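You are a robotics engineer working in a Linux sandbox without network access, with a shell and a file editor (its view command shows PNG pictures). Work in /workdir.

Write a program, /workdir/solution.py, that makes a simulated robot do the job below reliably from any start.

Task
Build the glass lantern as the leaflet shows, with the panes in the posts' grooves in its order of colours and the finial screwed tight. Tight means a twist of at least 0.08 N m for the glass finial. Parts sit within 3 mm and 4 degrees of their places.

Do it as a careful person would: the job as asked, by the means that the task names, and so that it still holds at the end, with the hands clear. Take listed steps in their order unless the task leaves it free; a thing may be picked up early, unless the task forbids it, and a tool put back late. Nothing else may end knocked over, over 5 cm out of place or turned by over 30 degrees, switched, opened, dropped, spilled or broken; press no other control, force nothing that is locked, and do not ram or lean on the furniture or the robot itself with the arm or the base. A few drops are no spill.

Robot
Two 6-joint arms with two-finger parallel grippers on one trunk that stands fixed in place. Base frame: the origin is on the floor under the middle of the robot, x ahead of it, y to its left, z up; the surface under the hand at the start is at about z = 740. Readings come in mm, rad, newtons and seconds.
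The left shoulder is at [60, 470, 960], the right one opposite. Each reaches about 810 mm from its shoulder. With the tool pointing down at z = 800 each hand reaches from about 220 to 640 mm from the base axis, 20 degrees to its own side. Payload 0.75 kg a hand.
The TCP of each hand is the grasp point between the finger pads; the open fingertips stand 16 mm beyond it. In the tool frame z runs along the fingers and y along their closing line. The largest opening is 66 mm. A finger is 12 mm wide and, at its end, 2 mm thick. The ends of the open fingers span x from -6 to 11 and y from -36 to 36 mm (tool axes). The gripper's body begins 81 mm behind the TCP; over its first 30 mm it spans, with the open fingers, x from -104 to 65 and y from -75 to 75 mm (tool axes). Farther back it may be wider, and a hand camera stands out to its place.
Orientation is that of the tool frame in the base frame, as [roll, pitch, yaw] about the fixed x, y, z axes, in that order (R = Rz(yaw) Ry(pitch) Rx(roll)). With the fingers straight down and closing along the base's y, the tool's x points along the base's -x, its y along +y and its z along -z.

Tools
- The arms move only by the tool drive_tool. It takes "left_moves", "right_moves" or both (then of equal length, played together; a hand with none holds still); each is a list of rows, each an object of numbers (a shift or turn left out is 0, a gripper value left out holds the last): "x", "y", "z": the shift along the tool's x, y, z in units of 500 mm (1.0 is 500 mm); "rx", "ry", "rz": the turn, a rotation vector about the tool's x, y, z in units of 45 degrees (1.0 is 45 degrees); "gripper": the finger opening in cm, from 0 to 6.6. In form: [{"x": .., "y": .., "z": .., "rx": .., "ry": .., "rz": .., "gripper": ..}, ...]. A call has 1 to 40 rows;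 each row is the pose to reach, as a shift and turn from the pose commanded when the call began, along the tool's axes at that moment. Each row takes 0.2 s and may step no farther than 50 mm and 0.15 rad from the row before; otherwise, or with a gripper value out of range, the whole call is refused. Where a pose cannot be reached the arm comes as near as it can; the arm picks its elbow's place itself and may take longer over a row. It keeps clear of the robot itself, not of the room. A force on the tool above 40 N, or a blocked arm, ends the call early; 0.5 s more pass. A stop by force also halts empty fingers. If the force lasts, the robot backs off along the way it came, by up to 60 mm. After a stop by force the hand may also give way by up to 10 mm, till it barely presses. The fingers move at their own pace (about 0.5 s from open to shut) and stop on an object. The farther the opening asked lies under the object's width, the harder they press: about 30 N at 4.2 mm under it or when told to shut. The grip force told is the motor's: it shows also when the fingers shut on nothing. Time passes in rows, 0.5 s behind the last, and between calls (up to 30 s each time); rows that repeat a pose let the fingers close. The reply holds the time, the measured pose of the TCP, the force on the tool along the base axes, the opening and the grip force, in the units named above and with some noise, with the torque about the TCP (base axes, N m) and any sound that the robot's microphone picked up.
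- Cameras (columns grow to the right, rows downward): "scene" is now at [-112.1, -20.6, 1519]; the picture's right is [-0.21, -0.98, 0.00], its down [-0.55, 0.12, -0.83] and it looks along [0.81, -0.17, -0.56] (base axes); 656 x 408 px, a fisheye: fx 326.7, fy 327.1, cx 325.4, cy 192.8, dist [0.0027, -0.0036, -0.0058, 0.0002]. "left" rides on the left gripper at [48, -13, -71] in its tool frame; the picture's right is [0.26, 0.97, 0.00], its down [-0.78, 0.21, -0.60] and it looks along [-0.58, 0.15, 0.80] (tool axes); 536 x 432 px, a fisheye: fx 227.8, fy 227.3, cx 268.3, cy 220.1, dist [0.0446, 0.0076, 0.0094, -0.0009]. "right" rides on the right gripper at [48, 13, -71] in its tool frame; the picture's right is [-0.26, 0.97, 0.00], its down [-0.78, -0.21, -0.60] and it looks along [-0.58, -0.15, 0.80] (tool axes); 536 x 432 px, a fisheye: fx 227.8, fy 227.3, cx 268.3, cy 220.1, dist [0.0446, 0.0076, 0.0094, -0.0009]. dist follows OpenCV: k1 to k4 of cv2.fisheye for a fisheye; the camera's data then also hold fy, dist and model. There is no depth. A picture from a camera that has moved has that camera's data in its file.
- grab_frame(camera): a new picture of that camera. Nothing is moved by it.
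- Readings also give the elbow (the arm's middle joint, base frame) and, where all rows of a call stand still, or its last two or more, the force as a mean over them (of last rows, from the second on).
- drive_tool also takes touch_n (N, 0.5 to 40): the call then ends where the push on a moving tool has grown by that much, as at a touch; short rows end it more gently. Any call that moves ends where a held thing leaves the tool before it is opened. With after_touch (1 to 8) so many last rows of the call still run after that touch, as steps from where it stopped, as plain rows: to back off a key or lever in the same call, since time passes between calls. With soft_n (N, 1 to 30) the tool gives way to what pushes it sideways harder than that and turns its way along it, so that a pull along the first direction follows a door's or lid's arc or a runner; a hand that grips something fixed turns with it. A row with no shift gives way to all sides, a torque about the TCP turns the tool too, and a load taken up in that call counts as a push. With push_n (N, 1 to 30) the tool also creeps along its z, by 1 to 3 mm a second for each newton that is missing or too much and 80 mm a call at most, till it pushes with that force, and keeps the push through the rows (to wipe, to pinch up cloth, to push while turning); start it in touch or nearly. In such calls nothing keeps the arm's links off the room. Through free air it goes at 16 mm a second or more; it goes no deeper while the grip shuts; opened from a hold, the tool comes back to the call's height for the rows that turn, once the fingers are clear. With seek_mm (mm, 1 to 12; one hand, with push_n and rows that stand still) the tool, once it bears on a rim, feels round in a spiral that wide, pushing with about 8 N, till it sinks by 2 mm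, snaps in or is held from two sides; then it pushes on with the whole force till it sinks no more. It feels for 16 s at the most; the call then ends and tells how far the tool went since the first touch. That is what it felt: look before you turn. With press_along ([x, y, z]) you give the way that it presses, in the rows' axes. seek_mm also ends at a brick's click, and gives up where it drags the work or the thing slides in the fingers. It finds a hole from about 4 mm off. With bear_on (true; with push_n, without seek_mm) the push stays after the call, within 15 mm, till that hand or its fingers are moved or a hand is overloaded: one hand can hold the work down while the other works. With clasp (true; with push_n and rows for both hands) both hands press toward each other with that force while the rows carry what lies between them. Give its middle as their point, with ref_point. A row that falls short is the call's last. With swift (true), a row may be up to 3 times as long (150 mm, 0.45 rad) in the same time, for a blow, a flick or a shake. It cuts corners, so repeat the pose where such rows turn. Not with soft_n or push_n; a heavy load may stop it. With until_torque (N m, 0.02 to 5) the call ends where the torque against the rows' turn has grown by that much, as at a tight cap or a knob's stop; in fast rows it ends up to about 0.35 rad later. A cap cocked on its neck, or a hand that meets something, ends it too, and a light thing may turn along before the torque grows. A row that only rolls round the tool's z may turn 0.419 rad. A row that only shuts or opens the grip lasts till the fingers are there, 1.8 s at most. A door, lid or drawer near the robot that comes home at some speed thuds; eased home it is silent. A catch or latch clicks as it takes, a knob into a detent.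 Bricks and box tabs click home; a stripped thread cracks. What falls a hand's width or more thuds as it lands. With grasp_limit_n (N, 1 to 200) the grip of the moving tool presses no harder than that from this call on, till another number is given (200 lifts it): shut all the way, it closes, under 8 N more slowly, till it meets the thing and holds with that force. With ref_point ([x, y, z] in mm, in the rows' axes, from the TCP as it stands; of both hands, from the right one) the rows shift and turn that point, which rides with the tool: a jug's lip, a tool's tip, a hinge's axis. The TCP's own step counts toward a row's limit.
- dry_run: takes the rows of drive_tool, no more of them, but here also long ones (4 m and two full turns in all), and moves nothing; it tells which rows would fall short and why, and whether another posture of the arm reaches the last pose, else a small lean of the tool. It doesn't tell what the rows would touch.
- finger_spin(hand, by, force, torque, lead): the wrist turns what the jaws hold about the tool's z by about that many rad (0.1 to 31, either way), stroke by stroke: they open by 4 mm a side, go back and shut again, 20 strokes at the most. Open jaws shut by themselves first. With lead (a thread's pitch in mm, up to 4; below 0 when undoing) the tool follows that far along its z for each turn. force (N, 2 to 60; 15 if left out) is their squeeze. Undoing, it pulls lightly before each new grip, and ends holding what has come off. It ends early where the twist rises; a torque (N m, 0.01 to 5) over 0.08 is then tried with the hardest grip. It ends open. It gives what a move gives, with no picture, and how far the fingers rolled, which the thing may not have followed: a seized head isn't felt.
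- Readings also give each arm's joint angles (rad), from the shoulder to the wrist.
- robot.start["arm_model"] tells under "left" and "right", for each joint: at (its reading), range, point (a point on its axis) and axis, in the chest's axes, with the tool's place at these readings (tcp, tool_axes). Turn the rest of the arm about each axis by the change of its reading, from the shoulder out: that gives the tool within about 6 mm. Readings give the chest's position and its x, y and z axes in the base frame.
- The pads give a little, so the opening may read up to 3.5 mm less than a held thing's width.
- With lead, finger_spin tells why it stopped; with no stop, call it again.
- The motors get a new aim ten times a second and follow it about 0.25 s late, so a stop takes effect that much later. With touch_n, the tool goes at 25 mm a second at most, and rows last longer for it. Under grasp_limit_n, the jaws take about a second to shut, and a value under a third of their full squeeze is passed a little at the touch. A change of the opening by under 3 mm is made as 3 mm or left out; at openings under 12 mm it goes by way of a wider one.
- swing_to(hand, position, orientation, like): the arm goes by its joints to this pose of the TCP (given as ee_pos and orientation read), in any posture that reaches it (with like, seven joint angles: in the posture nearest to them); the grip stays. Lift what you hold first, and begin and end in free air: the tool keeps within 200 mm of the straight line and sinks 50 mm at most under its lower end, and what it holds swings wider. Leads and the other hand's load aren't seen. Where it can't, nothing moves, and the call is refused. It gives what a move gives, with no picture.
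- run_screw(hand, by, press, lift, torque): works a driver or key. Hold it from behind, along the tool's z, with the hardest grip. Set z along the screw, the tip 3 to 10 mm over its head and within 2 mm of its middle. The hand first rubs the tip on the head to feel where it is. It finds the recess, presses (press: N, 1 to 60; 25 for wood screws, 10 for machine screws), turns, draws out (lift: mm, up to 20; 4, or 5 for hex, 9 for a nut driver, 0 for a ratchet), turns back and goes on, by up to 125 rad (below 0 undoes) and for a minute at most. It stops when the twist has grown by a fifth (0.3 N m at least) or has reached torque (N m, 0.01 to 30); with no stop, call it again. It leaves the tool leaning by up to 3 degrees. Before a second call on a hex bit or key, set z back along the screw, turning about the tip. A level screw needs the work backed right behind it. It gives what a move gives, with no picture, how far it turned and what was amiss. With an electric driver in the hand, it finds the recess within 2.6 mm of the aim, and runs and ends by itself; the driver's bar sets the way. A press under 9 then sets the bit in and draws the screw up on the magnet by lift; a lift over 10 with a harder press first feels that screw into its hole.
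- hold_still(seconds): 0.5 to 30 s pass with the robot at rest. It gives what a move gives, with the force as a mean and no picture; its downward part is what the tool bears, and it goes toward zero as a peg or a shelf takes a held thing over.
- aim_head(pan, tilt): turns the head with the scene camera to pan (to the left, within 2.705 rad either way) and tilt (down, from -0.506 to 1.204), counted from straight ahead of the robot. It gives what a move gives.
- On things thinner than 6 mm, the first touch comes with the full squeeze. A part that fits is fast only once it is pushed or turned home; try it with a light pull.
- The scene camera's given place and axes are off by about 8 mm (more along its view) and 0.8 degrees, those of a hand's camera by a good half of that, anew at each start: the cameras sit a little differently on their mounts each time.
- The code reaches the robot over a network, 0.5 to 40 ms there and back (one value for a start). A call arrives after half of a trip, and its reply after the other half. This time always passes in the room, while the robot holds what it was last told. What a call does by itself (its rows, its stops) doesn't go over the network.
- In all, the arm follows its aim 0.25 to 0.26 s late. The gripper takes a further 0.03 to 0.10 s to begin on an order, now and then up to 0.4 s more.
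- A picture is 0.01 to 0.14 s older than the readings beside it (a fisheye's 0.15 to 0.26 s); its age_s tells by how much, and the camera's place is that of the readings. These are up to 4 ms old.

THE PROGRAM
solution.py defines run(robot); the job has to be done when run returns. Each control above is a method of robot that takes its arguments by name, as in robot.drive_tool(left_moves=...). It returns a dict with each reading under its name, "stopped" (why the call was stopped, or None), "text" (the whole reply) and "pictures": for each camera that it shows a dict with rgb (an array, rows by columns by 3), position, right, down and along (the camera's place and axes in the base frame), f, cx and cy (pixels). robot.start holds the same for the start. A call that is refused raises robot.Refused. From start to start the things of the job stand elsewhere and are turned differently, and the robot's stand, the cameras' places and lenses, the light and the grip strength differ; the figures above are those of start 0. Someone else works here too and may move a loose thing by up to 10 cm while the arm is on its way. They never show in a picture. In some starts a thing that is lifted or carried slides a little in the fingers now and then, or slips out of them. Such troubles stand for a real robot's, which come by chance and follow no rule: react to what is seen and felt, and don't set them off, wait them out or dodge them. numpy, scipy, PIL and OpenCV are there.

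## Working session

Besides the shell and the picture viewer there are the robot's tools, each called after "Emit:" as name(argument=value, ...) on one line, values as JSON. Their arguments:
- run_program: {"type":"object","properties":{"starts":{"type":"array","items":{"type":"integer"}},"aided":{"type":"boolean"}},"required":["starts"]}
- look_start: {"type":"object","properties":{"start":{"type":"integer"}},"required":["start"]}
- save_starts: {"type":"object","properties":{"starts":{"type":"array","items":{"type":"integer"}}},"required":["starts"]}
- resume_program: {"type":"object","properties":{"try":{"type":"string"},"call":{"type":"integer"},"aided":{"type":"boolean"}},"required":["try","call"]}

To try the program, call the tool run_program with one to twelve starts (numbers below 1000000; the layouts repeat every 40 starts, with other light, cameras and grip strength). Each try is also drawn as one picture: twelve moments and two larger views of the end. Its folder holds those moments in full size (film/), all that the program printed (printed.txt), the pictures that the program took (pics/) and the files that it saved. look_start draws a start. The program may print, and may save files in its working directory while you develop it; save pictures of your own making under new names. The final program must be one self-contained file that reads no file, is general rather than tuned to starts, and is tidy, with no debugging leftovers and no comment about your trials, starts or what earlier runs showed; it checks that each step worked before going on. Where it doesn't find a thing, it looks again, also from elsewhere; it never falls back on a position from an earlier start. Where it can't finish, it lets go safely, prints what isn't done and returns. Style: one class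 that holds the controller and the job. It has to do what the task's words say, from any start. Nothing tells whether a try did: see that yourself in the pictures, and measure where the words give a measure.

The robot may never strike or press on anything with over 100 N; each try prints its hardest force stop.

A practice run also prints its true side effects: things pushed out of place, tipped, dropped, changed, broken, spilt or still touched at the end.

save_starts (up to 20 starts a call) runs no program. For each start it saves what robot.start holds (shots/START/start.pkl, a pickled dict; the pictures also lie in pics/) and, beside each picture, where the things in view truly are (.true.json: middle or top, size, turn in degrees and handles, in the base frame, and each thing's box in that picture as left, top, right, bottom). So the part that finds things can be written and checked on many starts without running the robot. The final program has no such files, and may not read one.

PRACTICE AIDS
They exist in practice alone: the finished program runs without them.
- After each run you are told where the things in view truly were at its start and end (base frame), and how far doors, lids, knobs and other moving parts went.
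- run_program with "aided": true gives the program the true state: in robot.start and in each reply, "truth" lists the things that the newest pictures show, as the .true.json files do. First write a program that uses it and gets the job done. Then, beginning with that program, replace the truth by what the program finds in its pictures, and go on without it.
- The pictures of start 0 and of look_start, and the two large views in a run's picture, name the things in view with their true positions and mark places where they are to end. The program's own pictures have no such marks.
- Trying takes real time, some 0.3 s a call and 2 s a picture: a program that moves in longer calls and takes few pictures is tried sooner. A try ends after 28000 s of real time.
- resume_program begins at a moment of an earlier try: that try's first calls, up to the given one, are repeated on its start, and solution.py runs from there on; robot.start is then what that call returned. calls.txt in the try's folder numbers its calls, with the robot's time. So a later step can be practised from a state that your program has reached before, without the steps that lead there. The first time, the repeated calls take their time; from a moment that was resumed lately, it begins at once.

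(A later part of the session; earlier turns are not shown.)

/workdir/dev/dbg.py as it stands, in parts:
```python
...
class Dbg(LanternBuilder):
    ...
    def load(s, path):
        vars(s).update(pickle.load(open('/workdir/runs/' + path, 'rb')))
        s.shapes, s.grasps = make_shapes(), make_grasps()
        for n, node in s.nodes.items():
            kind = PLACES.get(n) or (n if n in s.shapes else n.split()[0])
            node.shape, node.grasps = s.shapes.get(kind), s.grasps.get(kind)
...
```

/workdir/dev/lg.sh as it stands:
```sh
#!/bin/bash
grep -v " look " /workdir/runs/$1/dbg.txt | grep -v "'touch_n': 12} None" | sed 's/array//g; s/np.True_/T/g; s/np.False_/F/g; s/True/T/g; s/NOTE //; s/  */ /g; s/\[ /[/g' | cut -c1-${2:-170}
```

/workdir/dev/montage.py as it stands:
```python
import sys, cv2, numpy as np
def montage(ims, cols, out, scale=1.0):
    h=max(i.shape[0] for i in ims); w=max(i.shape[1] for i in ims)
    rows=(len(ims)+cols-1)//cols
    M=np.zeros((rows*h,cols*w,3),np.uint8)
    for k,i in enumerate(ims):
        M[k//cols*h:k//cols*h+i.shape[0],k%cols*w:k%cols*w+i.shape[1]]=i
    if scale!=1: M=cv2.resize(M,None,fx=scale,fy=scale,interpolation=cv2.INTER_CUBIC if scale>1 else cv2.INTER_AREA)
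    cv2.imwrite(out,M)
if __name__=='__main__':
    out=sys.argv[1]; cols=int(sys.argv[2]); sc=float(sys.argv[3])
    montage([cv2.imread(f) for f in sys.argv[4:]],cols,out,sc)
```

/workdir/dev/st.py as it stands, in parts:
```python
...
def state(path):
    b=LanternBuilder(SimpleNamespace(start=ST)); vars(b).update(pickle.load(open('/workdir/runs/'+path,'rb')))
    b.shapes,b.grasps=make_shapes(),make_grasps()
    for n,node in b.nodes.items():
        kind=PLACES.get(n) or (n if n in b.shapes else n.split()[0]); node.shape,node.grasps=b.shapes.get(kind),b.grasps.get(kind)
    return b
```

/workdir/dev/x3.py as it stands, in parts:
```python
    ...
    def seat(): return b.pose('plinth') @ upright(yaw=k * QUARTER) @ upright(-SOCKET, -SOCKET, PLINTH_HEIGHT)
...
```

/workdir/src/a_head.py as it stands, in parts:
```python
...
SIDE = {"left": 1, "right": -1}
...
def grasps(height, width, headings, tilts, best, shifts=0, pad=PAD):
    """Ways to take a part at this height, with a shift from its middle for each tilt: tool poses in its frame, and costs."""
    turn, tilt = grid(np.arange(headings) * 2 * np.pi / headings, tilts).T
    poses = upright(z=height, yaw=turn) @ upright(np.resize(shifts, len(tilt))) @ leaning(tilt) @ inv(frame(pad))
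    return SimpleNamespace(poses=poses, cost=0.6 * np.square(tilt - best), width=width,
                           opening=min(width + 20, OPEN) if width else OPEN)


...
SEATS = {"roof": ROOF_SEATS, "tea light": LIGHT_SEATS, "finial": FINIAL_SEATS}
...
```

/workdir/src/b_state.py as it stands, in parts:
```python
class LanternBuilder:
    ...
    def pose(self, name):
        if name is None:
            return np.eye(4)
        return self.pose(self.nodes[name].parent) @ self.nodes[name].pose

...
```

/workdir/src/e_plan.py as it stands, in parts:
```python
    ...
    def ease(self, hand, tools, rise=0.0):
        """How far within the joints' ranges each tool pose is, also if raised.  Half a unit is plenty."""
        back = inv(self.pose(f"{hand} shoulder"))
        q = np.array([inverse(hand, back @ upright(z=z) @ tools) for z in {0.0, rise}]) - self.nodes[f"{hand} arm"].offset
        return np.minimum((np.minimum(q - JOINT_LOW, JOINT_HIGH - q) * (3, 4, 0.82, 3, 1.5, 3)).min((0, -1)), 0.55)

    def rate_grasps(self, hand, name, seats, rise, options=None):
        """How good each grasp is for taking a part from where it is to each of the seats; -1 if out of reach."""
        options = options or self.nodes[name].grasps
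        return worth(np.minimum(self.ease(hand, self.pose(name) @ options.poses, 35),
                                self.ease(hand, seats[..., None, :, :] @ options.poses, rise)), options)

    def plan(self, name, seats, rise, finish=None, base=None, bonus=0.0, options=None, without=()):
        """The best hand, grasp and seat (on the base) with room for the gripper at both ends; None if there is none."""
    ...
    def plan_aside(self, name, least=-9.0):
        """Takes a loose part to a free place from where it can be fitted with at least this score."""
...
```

```bash
cd /workdir; for s in 282 289 291 294 296 298 303 305 306 308 309 310; do echo "== $s"; dev/lg.sh 028_start$s 200 | grep -E "PLAN|SETBACK|DROP|left the tool" | sed 's/ F \[.*//' | awk '{ $1=""; print }' | cut -c1-110 | grep -vE "PLAN (post|pane [0-9]|roof insert|tea light insert)" ; done
```

```text
== 282
 30s] PLAN tea light set_down right 0.55 0.15 [330. -325. 740.]
 63s] PLAN plinth set_down left 0.48 0.45 [362. -60. 740.]
 76s] SETBACK the plinth is not seen where it should be
 84s] PLAN plinth set_down left 0.52 0.3 [362. -48. 740.] F
 113s] PLAN pane stand drag right 0.55 0.45 [543.6 -206.4 740. ]
 547s] PLAN finial set_down right 0.1 0.68 [330. -275. 740.]
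 575s] PLAN pane stand drag right 0.55 0.45 [579.8 -30.8 739.7]
 637s] PLAN finial start_thread right 0.51 0.0 [0. 0. 176.5]
== 289
 40s] PLAN finial set_down right 0.5 0.3 [305. -225. 740.]
 68s] PLAN plinth set_down left 0.53 0.3 [338. -48. 740.]
 101s] PLAN pane stand drag right 0.55 0.45 [517.8 -331.6 740. ]
 129s] PLAN pane stand drag right 0.55 0.45 [517.3 -331.8 740. ]
 148s] PLAN tea light set_down right 0.18 0.3 [330. -325. 740.]
 582s] PLAN pane stand drag right 0.55 0.45 [529. -231.4 739.9]
 655s] PLAN finial start_thread right 0.55 0.0 [0. 0. 176.5]
== 291
 27s] PLAN tea light set_down right 0.55 0.15 [330. -350. 740.]
 62s] PLAN finial set_down right 0.55 0.0 [330. -250. 740.]
 86s] PLAN plinth set_down left 0.53 0.3 [350. -48. 740.]
 113s] PLAN pane stand drag right 0.55 0.45 [544.9 -291.3 740. ]
 552s] PLAN pane stand drag right 0.55 0.45 [546.5 -192.1 740. ]
 582s] SETBACK the roof is not seen where it should be
 592s] PLAN roof set_down left -0.56 0.9 [355. 200. 740.] F
 660s] PLAN finial start_thread right 0.49 0.0 [0. 0. 176.5]
== 294
 29s] PLAN finial set_down right 0.55 0.0 [330. -275. 740.]
 65s] PLAN plinth set_down left 0.53 0.3 [350. -48. 740.]
 549s] PLAN finial start_thread right 0.54 0.0 [0. 0. 176.5]
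== 296
 39s] PLAN plinth set_down right 0.55 0.15 [362. -48. 740.]
 75s] PLAN pane stand drag right 0.55 0.45 [556. -358.4 740.2]
 104s] PLAN tea light set_down right 0.14 0.45 [330. -325. 740.]
 148s] REPLY drive_tool {} stopped in row 7 (right hand): the held thing left the tool; the commanded pose is 
 151s] SETBACK stopped in row 7 (right hand): the held thing left the tool; the commanded pose is now the meas
 152s] DROP tea light [377.1 -102.6 789.7]
 572s] PLAN finial set_down left -0.35 0.83 [330. 100. 740.]
 604s] PLAN finial set_down right 0.3 0.6 [330. -250. 740.]
 638s] PLAN pane stand drag right 0.55 0.45 [543. -178.7 739.9]
 698s] PLAN finial start_thread right 0.49 0.0 [0. 0. 176.5]
== 298
 28s] PLAN finial set_down right 0.54 0.0 [430. -400. 740.]
 72s] PLAN plinth set_down left 0.44 0.45 [410. -72. 740.]
 90s] SETBACK the plinth is not seen where it should be
 99s] PLAN plinth set_down right 0.47 0.45 [410. -72. 740.] F
 129s] PLAN pane stand drag right 0.55 0.45 [587.2 -406.4 740. ]
 571s] PLAN pane stand drag right 0.55 0.45 [617.4 -230.3 739.8]
 613s] REPLY drive_tool {} stopped in row 4 (left hand): the held thing left the tool; the commanded pose is n
 615s] SETBACK stopped in row 4 (left hand): the held thing left the tool; the commanded pose is now the measu
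 616s] DROP roof [622.8 34.2 881.7]
 663s] PLAN finial start_thread right 0.46 0.0 [0. 0. 176.5]
== 303
 524s] PLAN finial start_thread right 0.55 0.0 [0. 0. 176.5]
== 305
 31s] PLAN tea light set_down right 0.55 0.15 [355. -400. 740.]
 67s] PLAN plinth set_down right 0.5 0.3 [374. -60. 740.]
 74s] SETBACK the plinth is not seen where it should be
 84s] PLAN plinth set_down right 0.55 0.15 [374. -60. 740.] F
 583s] PLAN finial set_down left 0.2 0.6 [480. 100. 740.]
 616s] PLAN finial set_down left 0.54 0.15 [480. 100. 740.]
 637s] PLAN finial set_down left 0.54 0.15 [480. 100. 740.]
 656s] PLAN finial set_down left 0.54 0.15 [480. 100. 740.]
 674s] PLAN finial set_down left 0.54 0.15 [480. 100. 740.]
 692s] PLAN finial set_down left 0.54 0.15 [480. 100. 740.]
 712s] PLAN finial set_down left 0.54 0.15 [480. 100. 740.]
 730s] PLAN finial set_down left 0.54 0.15 [480. 100. 740.]
 750s] PLAN finial set_down left 0.54 0.15 [480. 100. 740.]
 768s] PLAN finial set_down left 0.54 0.15 [480. 100. 740.]
 785s] PLAN finial set_down left 0.54 0.15 [480. 100. 740.]
 806s] PLAN finial set_down left 0.54 0.15 [480. 100. 740.]
 823s] PLAN finial set_down left 0.54 0.15 [480. 100. 740.]
 841s] PLAN finial set_down left 0.54 0.15 [480. 100. 740.]
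 858s] PLAN finial set_down left 0.54 0.15 [480. 100. 740.]
 876s] PLAN finial set_down left 0.54 0.15 [480. 100. 740.]
 894s] PLAN finial set_down left 0.54 0.15 [480. 100. 740.]
 912s] PLAN finial set_down left 0.54 0.15 [480. 100. 740.]
 930s] PLAN finial set_down left 0.54 0.15 [480. 100. 740.]
 948s] PLAN finial set_down left 0.54 0.15 [480. 100. 740.]
 966s] PLAN finial set_down left 0.54 0.15 [480. 100. 740.]
 984s] PLAN finial set_down left 0.54 0.15 [480. 100. 740.]
 1001s] PLAN finial set_down left 0.54 0.15 [480. 100. 740.]
 1020s] PLAN finial set_down left 0.54 0.15 [480. 100. 740.]
 1038s] PLAN finial set_down left 0.54 0.15 [480. 100. 740.]
 1058s] PLAN finial set_down left 0.54 0.15 [480. 100. 740.]
 1077s] PLAN finial set_down left 0.54 0.15 [480. 100. 740.]
 1095s] PLAN finial set_down left 0.54 0.15 [480. 100. 740.]
 1112s] PLAN finial set_down left 0.54 0.15 [480. 100. 740.]
== 306
 27s] PLAN tea light set_down right 0.55 0.15 [330. -325. 740.]
 59s] PLAN plinth set_down right 0.55 0.15 [362. -60. 740.]
 83s] PLAN pane stand drag right 0.55 0.45 [550.8 -294.3 740.1]
 534s] PLAN finial set_down right 0.15 0.68 [330. -275. 740.]
 562s] PLAN pane stand drag right 0.55 0.45 [552.7 -234.7 739.9]
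 620s] PLAN finial start_thread right 0.55 0.0 [0. 0. 176.5]
== 308
 29s] PLAN plinth set_down left 0.4 0.6 [362. -36. 740.]
 49s] REPLY drive_tool {} stopped in row 11 (left hand): the held thing left the tool; the commanded pose is n
 53s] SETBACK stopped in row 11 (left hand): the held thing left the tool; the commanded pose is now the measu
 54s] DROP plinth [401.1 -12.9 817. ]
 63s] PLAN plinth set_down left 0.53 0.3 [362. -36. 740.] F
 75s] SETBACK the plinth is not seen where it should be
 84s] PLAN plinth set_down left 0.53 0.3 [362. -36. 740.] F
 109s] PLAN finial set_down left 0.55 0.0 [330. 125. 740.]
 130s] PLAN finial set_down right 0.36 0.45 [480. -400. 740.]
 722s] PLAN finial start_thread right 0.42 0.0 [0. 0. 176.5]
== 309
 31s] PLAN tea light set_down right 0.55 0.15 [380. -250. 740.]
 63s] PLAN plinth set_down left 0.53 0.3 [338. -48. 740.]
 94s] PLAN pane stand drag right 0.55 0.45 [512.9 -188.2 740. ]
 122s] PLAN finial set_down left 0.42 0.45 [305. 125. 740.]
 154s] PLAN finial set_down right 0.4 0.45 [405. -400. 740.]
 602s] PLAN pane stand drag right 0.55 0.45 [524.1 -89.3 739.7]
 659s] PLAN finial start_thread right 0.55 0.0 [0. 0. 176.5]
== 310
 29s] PLAN pane stand drag right 0.55 0.45 [544.8 -271.3 740. ]
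 60s] PLAN plinth set_down left 0.53 0.3 [350. -48. 740.]
 497s] PLAN pane stand drag right 0.55 0.45 [505.7 -176.2 739.9]
 556s] PLAN finial start_thread right 0.51 0.0 [0. 0. 176.5]
```

```bash
cd /workdir && for s in 296 298 308; do echo "== $s"; grep -n -B9 -A16 "DROP" runs/028_start$s/dbg.txt | cut -c1-260; done; grep -l "left the tool" runs/*/dbg.txt
```

```text
== 296
57-[71 132s] NOTE PLAN tea light insert right 0.55 0.15 [ 0.  0. 24.] F [-0.7  0.2 -0.9]
58-[73 140s] look 29 right plinth 190 q0.85 c0.69 s5, tea light 112 q0.80 c0.95 s4
59-[75 143s] look 30 right plinth 111 q0.82 c0.65 s1, tea light 154 q0.84 c0.89 s1
60-[77 145s] look 31 right tea light 180 q0.77 c0.74 s0
61-[77 145s] NOTE pick tea light [ 1.4  0.1  0.8  0.1  0.1 -0.5] F [0.7 1.  2.3]
62-[78 146s] NOTE width 36.0 32.2 F [-0.3 -0.5  2.8]
63-[80 148s] look 32 right plinth 140 q0.82 c0.65 s1, tea light 138 q0.89 c0.39 s0
64-[81 148s] REPLY drive_tool {} stopped in row 7 (right hand): the held thing left the tool; the commanded pose is now the measured one | right joints allow a turn about the tool's z of: [5.061, -0.873] stopped in row 7 (right hand): the held thing left the t
65-[81 151s] NOTE SETBACK stopped in row 7 (right hand): the held thing left the tool; the commanded pose is now the measured one F [0.5 0.  0.4]
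66:[82 152s] NOTE DROP tea light [ 377.1 -102.6  789.7] F [0.8 0.3 0.2]
67-[86 160s] look 33 scene plinth 131 q0.87 c0.95 s1, roof 154 q0.71 c0.92 s1, pane stand 229 q0.73 c0.88 s2, post stand 306 q0.72 c0.74 s0, tea light 30 q0.00 c0.37 s0 NO, finial 26 q0.89 c0.93 s0
68-[87 160s] look 34 left plinth 120 q0.87 c0.85 s0, roof 225 q0.70 c0.96 s0, post stand 363 q0.81 c0.79 s1, tea light 29 q0.00 c0.36 s0 NO, finial 23 q0.73 c0.95 s0
69-[88 160s] look 35 right plinth 138 q0.89 c0.88 s4, roof 85 q0.75 c0.94 s1, pane stand 340 q0.71 c0.75 s8, post stand 160 q0.80 c0.79 s1, tea light 50 q0.00 c0.37 s0 NO, finial 23 q0.76 c0.94 s0
70-[88 160s] search tea light (381,-194,740) 1.30 (729,36,740) 0.90 (730,-35,740) 1.00 (739,-152,740) 0.79
71-[90 166s] look 36 right plinth 267 q0.87 c0.76 s3, roof 121 q0.83 c0.94 s1, pane stand 325 q0.62 c0.80 s1, tea light 53 q0.00 c0.38 s0 NO
72-[90 166s] search tea light (382,-194,740) 1.39 (728,35,740) 0.89 (729,-33,740) 0.93 (733,-68,740) 0.85
73-[90 166s] DUMP 90
74-[90 166s] NOTE PLAN tea light insert right 0.55 0.15 [ 0.  0. 24.] F [-1.6 -0.7 -0.4]
75-[92 173s] look 37 right plinth 105 q0.77 c0.86 s1, pane stand 73 q0.72 c0.73 s3, tea light 113 q0.93 c0.80 s1
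76-[94 175s] look 38 right plinth 58 q0.85 c0.50 s1, tea light 151 q0.91 c0.90 s0
77-[96 177s] look 39 right tea light 179 q0.75 c0.87 s2
78-[98 179s] look 40 right tea light 184 q0.73 c0.87 s2
79-[100 180s] look 41 right tea light 184 q0.71 c0.87 s1
80-[100 180s] NOTE pick tea light [-0.8  0.2  0.8  0.1 -0.4  0.1] F [ 1.6  1.7 -1.9]
81-[101 182s] NOTE width 36.2 32.0 F [ 0.4  1.7 -0.9]
82-[103 184s] look 42 right plinth 51 q0.91 c0.50 s0, tea light 141 q0.80 c0.67 s0
== 298
305-[343 605s] look 144 left roof 267 q0.69 c0.88 s6, pane stand 117 q0.96 c0.70 s4
306-[345 607s] look 145 left roof 359 q0.68 c0.81 s10, pane stand 71 q0.95 c0.39 s2
307-[347 608s] look 146 left roof 354 q0.68 c0.80 s17, pane stand 71 q0.94 c0.52 s1
308-[349 610s] look 147 left roof 359 q0.70 c0.79 s13, pane stand 70 q0.96 c0.52 s2
309-[349 610s] NOTE pick roof [-0.4 -0.5  1.1  0.1  0.2  0.3] F [ 0.8  0.3 -0.9]
310-[350 611s] NOTE width 30.9 28.0 F [ 4.1 -2.9 -0.2]
311-[352 613s] look 148 left pane stand 123 q0.96 c0.69 s3, roof 344 q0.69 c0.82 s5
312-[353 613s] REPLY drive_tool {} stopped in row 4 (left hand): the held thing left the tool; the commanded pose is now the measured one | left joints allow a turn about the tool's z of: [2.967, -3.142] stopped in row 4 (left hand): the held thing left the to
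313-[353 615s] NOTE SETBACK stopped in row 4 (left hand): the held thing left the tool; the commanded pose is now the measured one F [ 0.7 -0.9 -0.8]
314:[354 616s] NOTE DROP roof [622.8  34.2 881.7] F [ 2.5 -2.1  0.1]
315-[358 624s] look 149 scene plinth 70 q0.90 c0.81 s0, roof 120 q0.65 c0.98 s2, pane stand 87 q0.88 c0.79 s1, post stand 88 q0.90 c0.80 s1, finial 27 q0.85 c0.91 s0
316-[359 624s] look 150 left plinth 57 q0.83 c0.61 s1, roof 98 q0.71 c0.88 s1, pane stand 42 q0.73 c0.65 s1, post stand 123 q0.91 c0.88 s0
317-[360 624s] look 151 right plinth 69 q0.75 c0.67 s1, roof 91 q0.61 c0.90 s1, pane stand 117 q0.90 c0.88 s0, finial 37 q0.82 c0.94 s1
318-[360 624s] search roof (645,50,740) 1.43
319-[360 624s] DUMP 360
320-[360 624s] NOTE PLAN roof insert left -0.06 0.75 [  0.   0. 131.] F
321-[362 632s] look 152 left roof 420 q0.74 c0.91 s2, pane stand 174 q0.95 c0.75 s2
322-[364 634s] look 153 left roof 272 q0.73 c0.90 s4, pane stand 122 q0.96 c0.70 s4
323-[366 636s] look 154 left roof 361 q0.70 c0.78 s4, pane stand 75 q0.95 c0.48 s5
324-[366 636s] NOTE pick roof [-0.2  1.   1.3 -0.2 -0.   0.2] F [-0.7  0.5  1.2]
325-[367 637s] NOTE width 30.9 27.9 F [-2.9  1.6  2.1]
326-[369 639s] look 155 left pane stand 119 q0.97 c0.68 s4, roof 346 q0.71 c0.82 s3
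327-[371 644s] look 156 left roof 346 q0.66 c0.83 s3
328-[373 645s] look 157 right plinth 69 q0.79 c0.64 s0, pane stand 117 q0.88 c0.87 s0, roof 69 q0.60 c0.95 s0, post 0 59 q0.59 c0.57 s0, post 1 62 q0.64 c0.87 s0, post 3 51 q0.57 c0.33 s1
329-[374 645s] look 158 left roof 344 q0.67 c0.83 s1
330-[376 647s] look 159 right plinth 69 q0.79 c0.64 s0, pane stand 117 q0.89 c0.87 s0, roof 72 q0.56 c0.95 s0, post 0 59 q0.63 c0.60 s0, post 1 62 q0.62 c0.84 s0, post 3 51 q0.59 c0.25 s0
== 308
21-[17 39s] look 8 left plinth 353 q0.91 c0.87 s4, pane stand 88 q0.68 c0.89 s0
22-[19 41s] look 9 left plinth 319 q0.84 c0.68 s2, pane stand 61 q0.56 c0.88 s0
23-[21 42s] look 10 left plinth 312 q0.82 c0.68 s2, pane stand 61 q0.56 c0.87 s0
24-[23 44s] look 11 left plinth 329 q0.83 c0.69 s2, pane stand 58 q0.55 c0.86 s0
25-[24 45s] NOTE pick plinth [-1.1  1.1 -1.3 -0.2 -0.  -0.2] F [ 1.8 -1.5  1.1]
26-[25 47s] NOTE width 43.9 32.8 F [ 1.4 -1.9  0. ]
27-[27 49s] look 12 left plinth 329 q0.84 c0.71 s2
28-[28 49s] REPLY drive_tool {} stopped in row 11 (left hand): the held thing left the tool; the commanded pose is now the measured one | left joints allow a turn about the tool's z of: [4.014, -1.92] stopped in row 11 (left hand): the held thing left the tool
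29-[28 53s] NOTE SETBACK stopped in row 11 (left hand): the held thing left the tool; the commanded pose is now the measured one F [ 0.6 -0.9  1.7]
30:[29 54s] NOTE DROP plinth [401.1 -12.9 817. ] F [ 1.5 -1.2  0.3]
31-[33 63s] look 13 scene plinth 396 q0.60 c0.65 s1, plinth 117 q0.00 c0.02 s0 NO, roof 139 q0.61 c0.98 s0, pane stand 240 q0.77 c0.87 s2, post stand 310 q0.68 c0.68 s1, tea light 30 q0.82 c0.84 s0, finial 26 q0.87 c0.93 s0
32-[34 63s] look 14 left plinth 345 q0.67 c0.62 s1, plinth 115 q0.00 c0.02 s0 NO, roof 229 q0.69 c0.97 s2, pane stand 97 q0.85 c0.71 s2, post stand 355 q0.78 c0.81 s2, tea light 28 q0.82 c0.70 s0, finial 24 q0.89 c0.93 s1
33-[35 63s] look 15 right plinth 256 q0.54 c0.51 s1, plinth 89 q0.09 c0.02 s0 NO, roof 83 q0.62 c0.88 s1, pane stand 265 q0.66 c0.67 s1, tea light 32 q0.90 c0.84 s3, finial 23 q0.86 c0.93 s0
34-[35 63s] search plinth (448,9,740) 1.76
35-[35 63s] DUMP 35
36-[35 63s] NOTE PLAN plinth set_down left 0.53 0.3 [362. -36. 740.] F
37-[37 72s] look 16 left plinth 460 q0.89 c0.84 s1, pane stand 313 q0.75 c0.72 s1
38-[39 75s] look 17 left plinth 339 q0.09 c0.41 s1 NO, pane stand 289 q0.72 c0.56 s4
39-[39 75s] NOTE SETBACK the plinth is not seen where it should be F [-2.6  3.6  0.7]
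40-[43 84s] look 18 scene plinth 134 q0.15 c0.34 s0 NO, roof 139 q0.56 c0.98 s0, pane stand 239 q0.77 c0.88 s0, post stand 307 q0.68 c0.69 s1, tea light 30 q0.82 c0.85 s0, finial 26 q0.83 c0.94 s0
41-[44 84s] look 19 left plinth 123 q0.19 c0.23 s0 NO, roof 227 q0.70 c0.98 s1, pane stand 116 q0.84 c0.69 s1, post stand 368 q0.79 c0.80 s2, tea light 28 q0.81 c0.76 s0, finial 24 q0.86 c0.93 s0
42-[45 84s] look 20 right plinth 107 q0.24 c0.52 s0 NO, roof 81 q0.65 c0.86 s0, pane stand 263 q0.70 c0.66 s3, tea light 32 q0.88 c0.77 s0, finial 23 q0.78 c0.91 s0
43-[45 84s] search plinth (442,78,740) 1.78
44-[45 84s] DUMP 45
45-[45 84s] NOTE PLAN plinth set_down left 0.53 0.3 [362. -36. 740.] F
46-[47 92s] look 21 left plinth 444 q0.85 c0.60 s3, pane stand 117 q0.80 c0.94 s2
runs/014_start47/dbg.txt
runs/019_start45/dbg.txt
runs/028_start296/dbg.txt
runs/028_start298/dbg.txt
runs/028_start308/dbg.txt
```

```bash
cd /workdir && for r in 014_start47 019_start45; do echo "== $r"; grep -n -B12 -A6 "left the tool" runs/$r/dbg.txt | cut -c1-220 | head -40; done; ls runs | tr '\n' ' '
```

```text
== 014_start47
8-[6 9s] search finial [ 287.2 -198.5   -0. ] 0.54
9-[8 15s] look 4 right plinth 195 q0.59 c0.79 s7, pane stand 324 q0.63 c0.80 s2, post stand 252 q0.58 c0.74 s1, tea light 63 q0.81 c0.94 s1
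10-[8 15s] votes [[0, 16, 3, 1], [1, 0, 0, 17], [1, 0, 13, 1], [18, 0, 1, 3]]
11-[11 24s] look 5 left plinth 233 q0.63 c0.72 s7, plinth 114 q0.67 c0.43 s2, pane stand 161 q0.76 c0.69 s2, post stand 393 q0.62 c0.91 s7, tea light 60 q0.73 c0.78 s1
12-[13 27s] look 6 left post stand 411 q0.64 c0.72 s4
13-[13 27s] votes [[95, 78, 56, 72], [48, 11, 61, 97], [31, 47, 77, 65], [35, 75, 83, 35]]
14-[13 27s] left
15-[15 30s] look 7 left roof 446 q0.87 c0.94 s9
16-[17 32s] look 8 left roof 375 q0.79 c0.94 s4
17-[19 34s] look 9 left roof 342 q0.66 c0.96 s2
18-[19 34s] NOTE pick roof [-0.7  0.1  1.  -0.3  0.2 -0.1] F [ 0.4 -1.6  1.2]
19-[20 35s] NOTE width 31.0 33.1 F [-0.3 -0.3  7.9]
20:[21 35s] REPLY drive_tool {} stopped in row 9 (left hand): the held thing left the tool; the commanded pose is now the measured one | left joints allow a turn about the tool's z of: [4.712, -1.222] stopped in row 9 (l
21-[22 37s] look 10 left roof 244 q0.32 c0.43 s3 NO
22-[22 37s] Traceback (most recent call last):
23-  File "solution.py", line 1215, in run
24-    try: job(b)
25-         ~~~^^^
26-  File "solution.py", line 1235, in job
== 019_start45
130-[149 281s] look 62 left plinth 231 q0.76 c0.74 s1, pane stand 125 q0.68 c0.79 s2, post 2 243 q0.80 c0.93 s0
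131-[151 282s] look 63 left plinth 242 q0.67 c0.74 s5, pane stand 123 q0.61 c0.80 s4, post 2 254 q0.77 c0.93 s0
132-[151 282s] NOTE dock post 2 [-1.6 -1.  -0.4 -0.2  0.1  0.1] F [-1.3  2.5  0. ]
133-[153 293s] NOTE swept [-1.   0.  11.3 -9.5  9.8  0.3] F [2.5 0.5 1.1]
134-[154 293s] look 64 left plinth 252 q0.76 c0.75 s1, pane stand 119 q0.67 c0.78 s2, post 2 249 q0.81 c0.93 s1
135-[154 293s] NOTE seen [-1.  -0.6 11.9 -9.9  9.8  0.4] F [2.5 0.5 1.1]
136-[155 300s] NOTE home [-0.1 -1.9  0.  -0.1  0.1  0.1] F [-0.6  0.7  5.7]
137-[155 300s] TRIAL post 2 0.8 1.5 True
138-[157 302s] look 65 left plinth 214 q0.86 c0.65 s6, pane stand 108 q0.67 c0.85 s1, post 2 254 q0.80 c0.90 s2
139-[159 304s] look 66 left plinth 228 q0.73 c0.64 s2, pane stand 95 q0.64 c0.85 s0, post 2 246 q0.72 c0.92 s1
140-[161 305s] look 67 left plinth 228 q0.75 c0.63 s1, pane stand 94 q0.66 c0.86 s1, post 2 254 q0.77 c0.92 s0
141-[161 305s] NOTE dock post 2 [-0.9 -1.  -2.2 -0.2 -0.3  0.4] F [ 0.8 -1.5  0.2]
142:[162 305s] REPLY drive_tool {} stopped in row 13 (left hand): the held thing left the tool; the commanded pose is now the measured one | left joints allow a turn about the tool's z of: [2.269, -3.665] stopped in row 
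143:[162 308s] NOTE SETBACK stopped in row 13 (left hand): the held thing left the tool; the commanded pose is now the measured one F [-2.   3.4  0.2]
144-[166 317s] look 68 scene plinth 112 q0.81 c0.94 s1, roof 158 q0.73 c0.95 s3, pane stand 242 q0.79 c0.91 s4, post stand 196 q0.68 c0.59 s1
145-[167 317s] look 69 left plinth 99 q0.90 c0.84 s1, roof 217 q0.75 c0.93 s1, pane stand 187 q0.74 c0.73 s0, post stand 234 q0.73 c0.63 s0, finial 23 q0.93 c0.89 s1
146-[168 317s] look 70 right plinth 103 q0.82 c0.77 s4, roof 86 q0.76 c0.88 s0, pane stand 274 q0.71 c0.81 s5
147-[170 321s] look 71 left post stand 397 q0.69 c0.74 s6, post 2 139 q0.24 c0.51 s6 NO
148-[170 321s] NOTE SETBACK the post 2 is not seen where it should be F [-2.7  0.   0. ]
149-[174 329s] look 72 scene plinth 112 q0.81 c0.96 s0, roof 158 q0.71 c0.97 s1, pane stand 246 q0.80 c0.90 s3, post stand 196 q0.68 c0.58 s0
003_start3 004_start3 005_start3 005_start43 007_start45 007_start49 007_start56 007_start58 007_start59 007_start60 007_start67 007_start71 007_start77 007_start79 007_start81 007_start82 008_start3 009_start3 009_start49 010_start3 010_start49 011_start3 011_start49 012_start3 012_start49 013_start45 013_start47 013_start67 013_start70 014_start47 015_start47 015_start87 016_start45 016_start47 016_start53 016_start61 017_start45 017_start53 018_start45 018_start47 018_start53 018_start61 019_start45 019_start53 019_start61 020_start45 021_start53 022_start53 023_start53 024_start53 026_start200 026_start204 026_start209 026_start213 027_start241 027_start242 027_start246 027_start250 027_start256 027_start269 028_start282 028_start289 028_start291 028_start294 028_start296 028_start298 028_start303 028_start305 028_start306 028_start308 028_start309 028_start310 
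```

```bash
cd /workdir && cat dev/st.py; cat dev/p6.py; grep DUMP runs/028_start305/dbg.txt | sed -n 12,16p
```

```text
from mock import *
def state(path):
    b=LanternBuilder(SimpleNamespace(start=ST)); vars(b).update(pickle.load(open('/workdir/runs/'+path,'rb')))
    b.shapes,b.grasps=make_shapes(),make_grasps()
    for n,node in b.nodes.items():
        kind=PLACES.get(n) or (n if n in b.shapes else n.split()[0]); node.shape,node.grasps=b.shapes.get(kind),b.grasps.get(kind)
    return b
from mock import *
from montage import montage
def draw(b,label):
    im=np.full((330,560,3),255,np.uint8); P=lambda p:(int(280-p[1]*.5),int(330-(p[0]-150)*.5))
    cv2.line(im,P((b.front[1],-560)),P((b.front[1],560)),(0,0,0),1)
    for n in b.parts()+list(PLACES):
        c=carry(b.pose(n),b.nodes[n].shape.cloud); col={'site':(0,0,255),"stand's goal":(0,160,0),"stand's home":(200,200,200),'finial':(160,160,0),'tea light':(0,180,255)}.get(n,(60,60,60))
        if n in PANES: col={'teal':(160,160,0),'red':(0,0,200),'blue':(200,0,0),'yellow':(0,200,200)}[b.nodes[n].colour]
        cv2.polylines(im,[cv2.convexHull(np.int32([P(p) for p in c]))],True,col,1)
    for s in (1,-1):
        for r in (450,550,650): cv2.circle(im,P((60,470*s)),int(r*.5),(230,200,200),1)
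    cv2.putText(im,label,(4,16),0,.6,(0,0,0),1); return im
ims=[]
for k in map(int,sys.argv[1:]):
    b=mock(k); b.next_plan(); ims.append(draw(b,str(k)))
montage(ims,3,'/workdir/tmp/m.png')
[289 535s] DUMP 289
[316 583s] DUMP 316
[338 616s] DUMP 338
[358 637s] DUMP 358
[376 656s] DUMP 376
```

View /workdir/runs/028_start305/film.png

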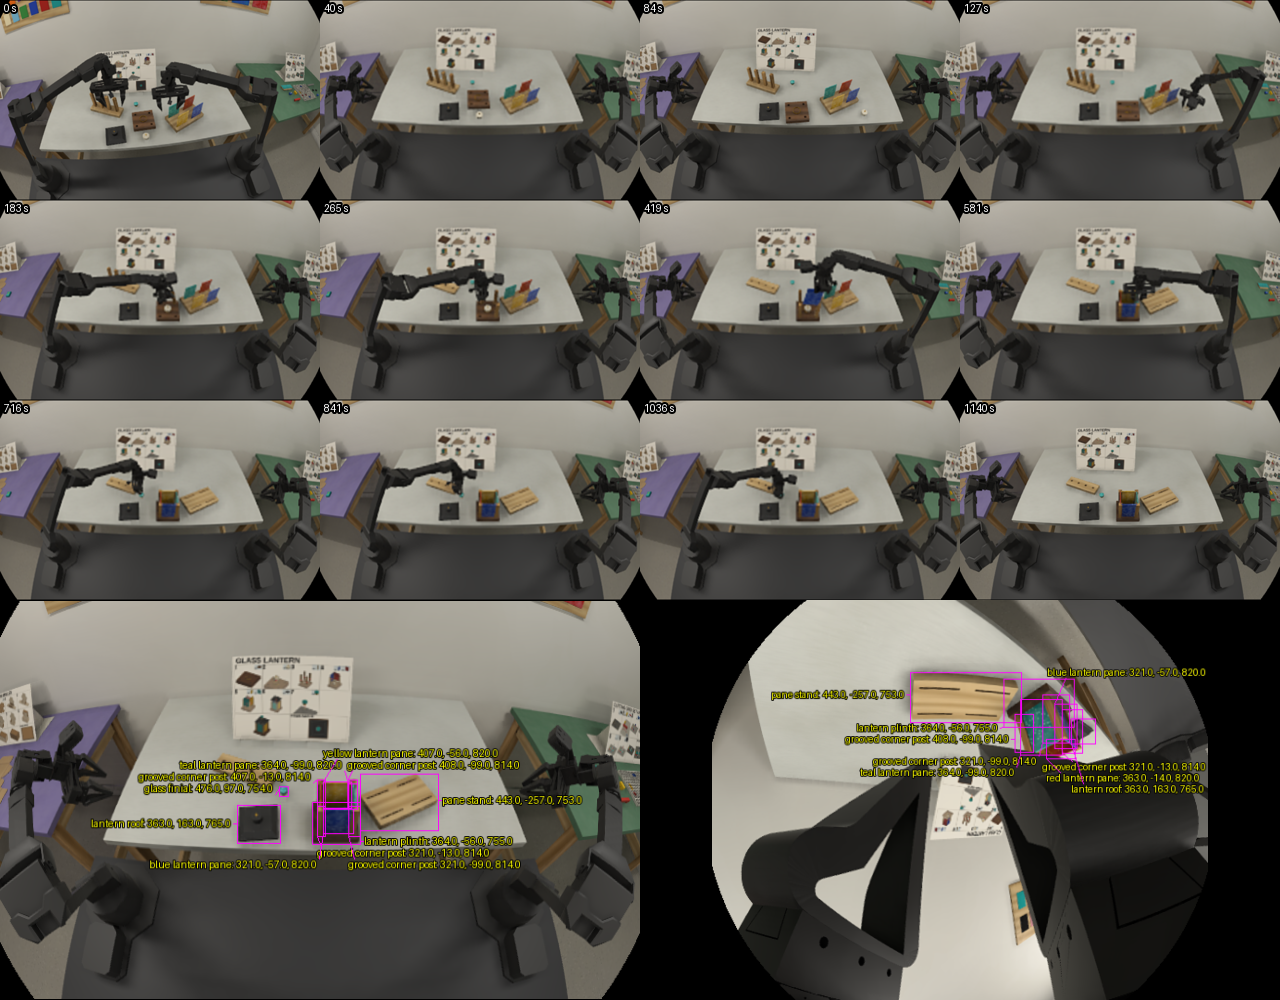

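```bash
cd /workdir/dev && cat > q1.py <<'E'
from st import *
b=state('028_start305/state338.pkl')
print(b.pose('finial')[:3,3], b.pose('plinth')[:3,3], b.pose('site')[:3,3], b.front)
for h in SIDE:
    print(h,'screw ease',b.ease(h,b.pose('site')@SEATS['finial'][:,None]@b.grasps['screwing'].poses,30).max(), b.nodes[h+' arm'].offset*57.3)
    print(' take', b.rate_grasps(h,'finial',b.pose('finial')[None],35).max(), b.rate_grasps(h,'finial',b.pose('finial')[None],35,b.grasps['screwing']).max())
p=b.plan('finial',SEATS['finial'],30,None,'plinth',options=b.grasps['screwing']); print(p)
for least in (-9,-.88,-.5):
    p=b.plan_aside('finial',least); print(least, p and (p.hand,p.seat[:3,3],p.score,p.merit))
E
python q1.py
```

```text
[480.89  97.22 740.09] [369.63 -56.13 739.83] [369.87 -56.33 739.81] (np.float64(0.01), np.float64(302.0))
left screw ease -0.1524607580730217 [-1.52  0.24  0.1   4.5  -0.15 -1.64]
 take 0.5365000000000001 0.47159561938397887
right screw ease 0.5138783451671772 [-0.19 -0.05 -0.29  0.62  0.01 -1.32]
 take 0.00579114657525126 -1.0
None
-9 ('left', array([480., 100., 740.]), np.float64(0.5365000000000001), np.float64(0.2333538043981846))
-0.88 ('left', array([480., 100., 740.]), np.float64(0.5365000000000001), np.float64(0.2333538043981846))
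-0.5 ('left', array([480., 100., 740.]), np.float64(0.5365000000000001), np.float64(0.2333538043981846))
```

```bash
cd /workdir && for s in 282 289 291 294 296 298 303 305 306 308 309 310; do d=runs/028_start$s/dbg.txt; echo "== $s docks $(grep -c 'NOTE dock' $d) sides $(grep -c 'NOTE side' $d) gos $(grep -c 'NOTE go ' $d) jumps $(grep -c 'NOTE jump' $d) NO $(grep -c ' NO\b' $d) looks $(grep -c ' look ' $d) finial $(grep -c 'NOTE finial' $d) touch $(grep REPLY $d | grep -c 'changed by as much') short $(grep -c short $d)"; done; cat dev/p3.py dev/mock.py
```

```text
== 282 docks 6 sides 4 gos 24 jumps 13 NO 4 looks 177 finial 20 touch 0 short 0
== 289 docks 7 sides 4 gos 24 jumps 3 NO 1 looks 186 finial 20 touch 0 short 0
== 291 docks 6 sides 4 gos 24 jumps 8 NO 4 looks 185 finial 19 touch 0 short 0
== 294 docks 6 sides 4 gos 24 jumps 5 NO 0 looks 158 finial 19 touch 0 short 0
== 296 docks 6 sides 4 gos 24 jumps 7 NO 4 looks 195 finial 20 touch 0 short 0
== 298 docks 6 sides 4 gos 26 jumps 16 NO 3 looks 190 finial 20 touch 0 short 0
== 303 docks 8 sides 4 gos 24 jumps 11 NO 1 looks 156 finial 20 touch 0 short 0
== 305 docks 9 sides 4 gos 24 jumps 8 NO 4 looks 327 finial 0 touch 0 short 0
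== 306 docks 7 sides 4 gos 24 jumps 14 NO 1 looks 179 finial 20 touch 0 short 0
== 308 docks 11 sides 4 gos 25 jumps 19 NO 8 looks 207 finial 20 touch 0 short 0
== 309 docks 6 sides 4 gos 26 jumps 10 NO 0 looks 181 finial 19 touch 0 short 0
== 310 docks 6 sides 4 gos 25 jumps 6 NO 1 looks 159 finial 20 touch 0 short 0
from mock import *
import os
NOISE=int(os.environ.get('NOISE',0))
def sim(k):
    b=mock(k); o=f'{k:2d} '; t0=time.time(); rs=np.random.default_rng(k+100*NOISE)
    if NOISE:
        b.front=(b.front[0],b.front[1]+rs.normal()*8)
        for h in SIDE: b.nodes[h+' shoulder'].pose=frame(rs.normal(size=3)*4); b.nodes[h+' arm'].offset=rs.normal(size=6)*(.015,.012,.012,.04,.025,.025)
        if NOISE>10:
            for n in ('plinth',*LOOSE):
                if rs.random()<.4:
                    for _ in range(50):
                        a=rs.random()*6.3; m=upright(*(rs.uniform(40,100)*np.array([np.cos(a),np.sin(a)])))@b.pose(n)
                        if b.gaps(n,m,b.parts([n]))>15 and b.on_table(n,m[None])[0] and m[0,3]<680: b.nodes[n].pose=m; break
    home=b.pose('pane stand')
    for i in range(30):
        p=b.next_plan()
        if p is None: o+='NONE!!'+str({n:b.pose(n)[:2,3].round() for n in LOOSE+('pane stand','post stand')}); break
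        f=p.finish.__name__; n=p.name
        tag={'set_down':n[:3]+'>','drag':'DRAG'}.get(f,n[0].upper()+' ' if n in LOOSE else 'p' if n in POSTS else '')
        o+=f'{tag}{p.hand[0]}{tilt(p)*10:.0f}:{p.score*100:.0f}'
        if f=='drag': o+='(%.0f,%.0f)'%tuple((p.seat-b.pose(n))[:2,3])
        if n=='plinth': o+='(%.0f,%.0f)'%tuple(p.seat[:2,3])
        o+=' '
        if f in('set_down','drag'):
            b.moves[n]+=1; b.nodes[n].pose=p.seat@upright(*rs.normal(size=2)*1.5,0,rs.normal()*.01)
            g=b.gaps(n,b.pose(n),[m for m in b.parts(b.family(n))])
            if g<6: o+=f'GAP{g:.0f}!! '
        else: b.nodes[n].parent,b.nodes[n].pose='plinth',p.seat; b.seated.add(n)
        if n=='finial' and f!='set_down': break
    else: o+='LOOP!!'
    d=np.linalg.norm((b.pose('pane stand')-home)[:2,3])
    return o+(f' home{d:.0f}' if d else '')+('!!' if d>46 else '')+f' n{i+1} {time.time()-t0:.0f}s'
if __name__=='__main__':
    from multiprocessing import Pool
    with Pool(2) as P:
        for o in P.imap(sim,map(int,sys.argv[1:]) if sys.argv[1:] else range(40)): print(o)
import sys,glob,json,pickle,time
src=''.join(open(f).read() for f in sorted(glob.glob('/workdir/src/[a-z]_*.py'))); exec(compile(src,'src','exec'))
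np.set_printoptions(precision=2,suppress=True,linewidth=200)
L=json.load(open('/workdir/dev/layouts.json'))
ST=pickle.load(open('/workdir/shots/0/start.pkl','rb'))
def mock(k):
    b=LanternBuilder(SimpleNamespace(start=ST)); b.enter_parts(); T=[]; b.front=json.load(open('/workdir/dev/fronts.json'))[str(k)]
    for t in L[str(k)]:
        if not any(u['name']==t['name'] and np.linalg.norm(np.subtract(u['centre'],t['centre']))<8 for u in T): T.append(t)
    P=lambda t: upright(*t['centre'][:2],t['foot_top_z'][0],np.radians(t['yaw'])); f=lambda s:[t for t in T if s in t['name']]
    for n,s in (('plinth','plinth'),('roof','roof'),('tea light','light'),('finial','finial')): b.nodes[n].pose=P(f(s)[0]) if f(s) else upright(620,-100,740)
    ps=sorted(f('corner post'),key=lambda t:t['centre'][1]); c=np.array([t['centre'] for t in ps]); d=c[-1]-c[0]
    b.nodes['post stand'].pose=upright(*c.mean(0)[:2],740,np.arctan2(d[1],d[0]))
    for n,t in zip(POSTS,ps): b.nodes[n].pose=inv(b.pose('post stand'))@P(t)
    ps=f('lantern pane'); b.nodes['pane stand'].pose=upright(*np.mean([t['centre'] for t in ps],0)[:2],740,np.radians(ps[0]['yaw']))
    for n,t in zip(PANES,ps): b.nodes[n].pose=inv(b.pose('pane stand'))@P(t); b.nodes[n].colour=t['name'].split()[0]
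    for n in b.nodes.values(): n.found=n.shape is not None
    for n in PLACES: b.nodes[n].found=False
    return b
def tilt(p): return np.arccos(np.clip(-p.grasp[2,2],-1,1))
```

```bash
cd /workdir && python - <<'E'
import pickle,glob,numpy as np,re
np.set_printoptions(precision=0,suppress=True,linewidth=200)
for r in sorted(glob.glob('runs/028_*')):
    hist={}
    for f in sorted(glob.glob(r+'/v*.pkl')):
        d=pickle.load(open(f,'rb'))
        for t in d['truth']:
            if 'stand' in t['name'] or 'leaflet' in t['name']: hist.setdefault(t['name'],[]).append(np.r_[t['centre'][:2],t['yaw']])
    print(r[-3:],*[f"{n[:10]} d={np.hypot(*(h[-1]-h[0])[:2]):.0f} turn={(h[-1]-h[0])[2]:.0f} max={max(np.hypot(*(x-h[0])[:2]) for x in h):.0f} |" for n,h in sorted(hist.items())])
E
```

```text
282 lantern le d=0 turn=0 max=0 | pane stand d=33 turn=2 max=169 | post stand d=3 turn=0 max=3 |
289 lantern le d=0 turn=0 max=0 | pane stand d=20 turn=-2 max=91 | post stand d=1 turn=0 max=1 |
291 lantern le d=0 turn=0 max=0 | pane stand d=42 turn=-14 max=94 | post stand d=2 turn=0 max=2 |
294 lantern le d=0 turn=0 max=0 | pane stand d=0 turn=0 max=0 | post stand d=1 turn=1 max=1 |
296 lantern le d=0 turn=0 max=0 | pane stand d=9 turn=-2 max=165 | post stand d=0 turn=0 max=0 |
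298 lantern le d=0 turn=0 max=0 | pane stand d=46 turn=2 max=171 | post stand d=1 turn=1 max=1 |
303 lantern le d=0 turn=0 max=0 | pane stand d=1 turn=0 max=1 | post stand d=2 turn=1 max=2 |
305 lantern le d=0 turn=0 max=0 | pane stand d=1 turn=0 max=1 | post stand d=2 turn=0 max=2 |
306 lantern le d=0 turn=0 max=0 | pane stand d=25 turn=1 max=51 | post stand d=0 turn=0 max=0 |
308 lantern le d=0 turn=0 max=0 | pane stand d=4 turn=0 max=4 | post stand d=4 turn=-1 max=4 |
309 lantern le d=0 turn=0 max=0 | pane stand d=40 turn=1 max=97 | post stand d=1 turn=0 max=1 |
310 lantern le d=0 turn=0 max=0 | pane stand d=35 turn=-12 max=96 | post stand d=2 turn=0 max=2 |
```

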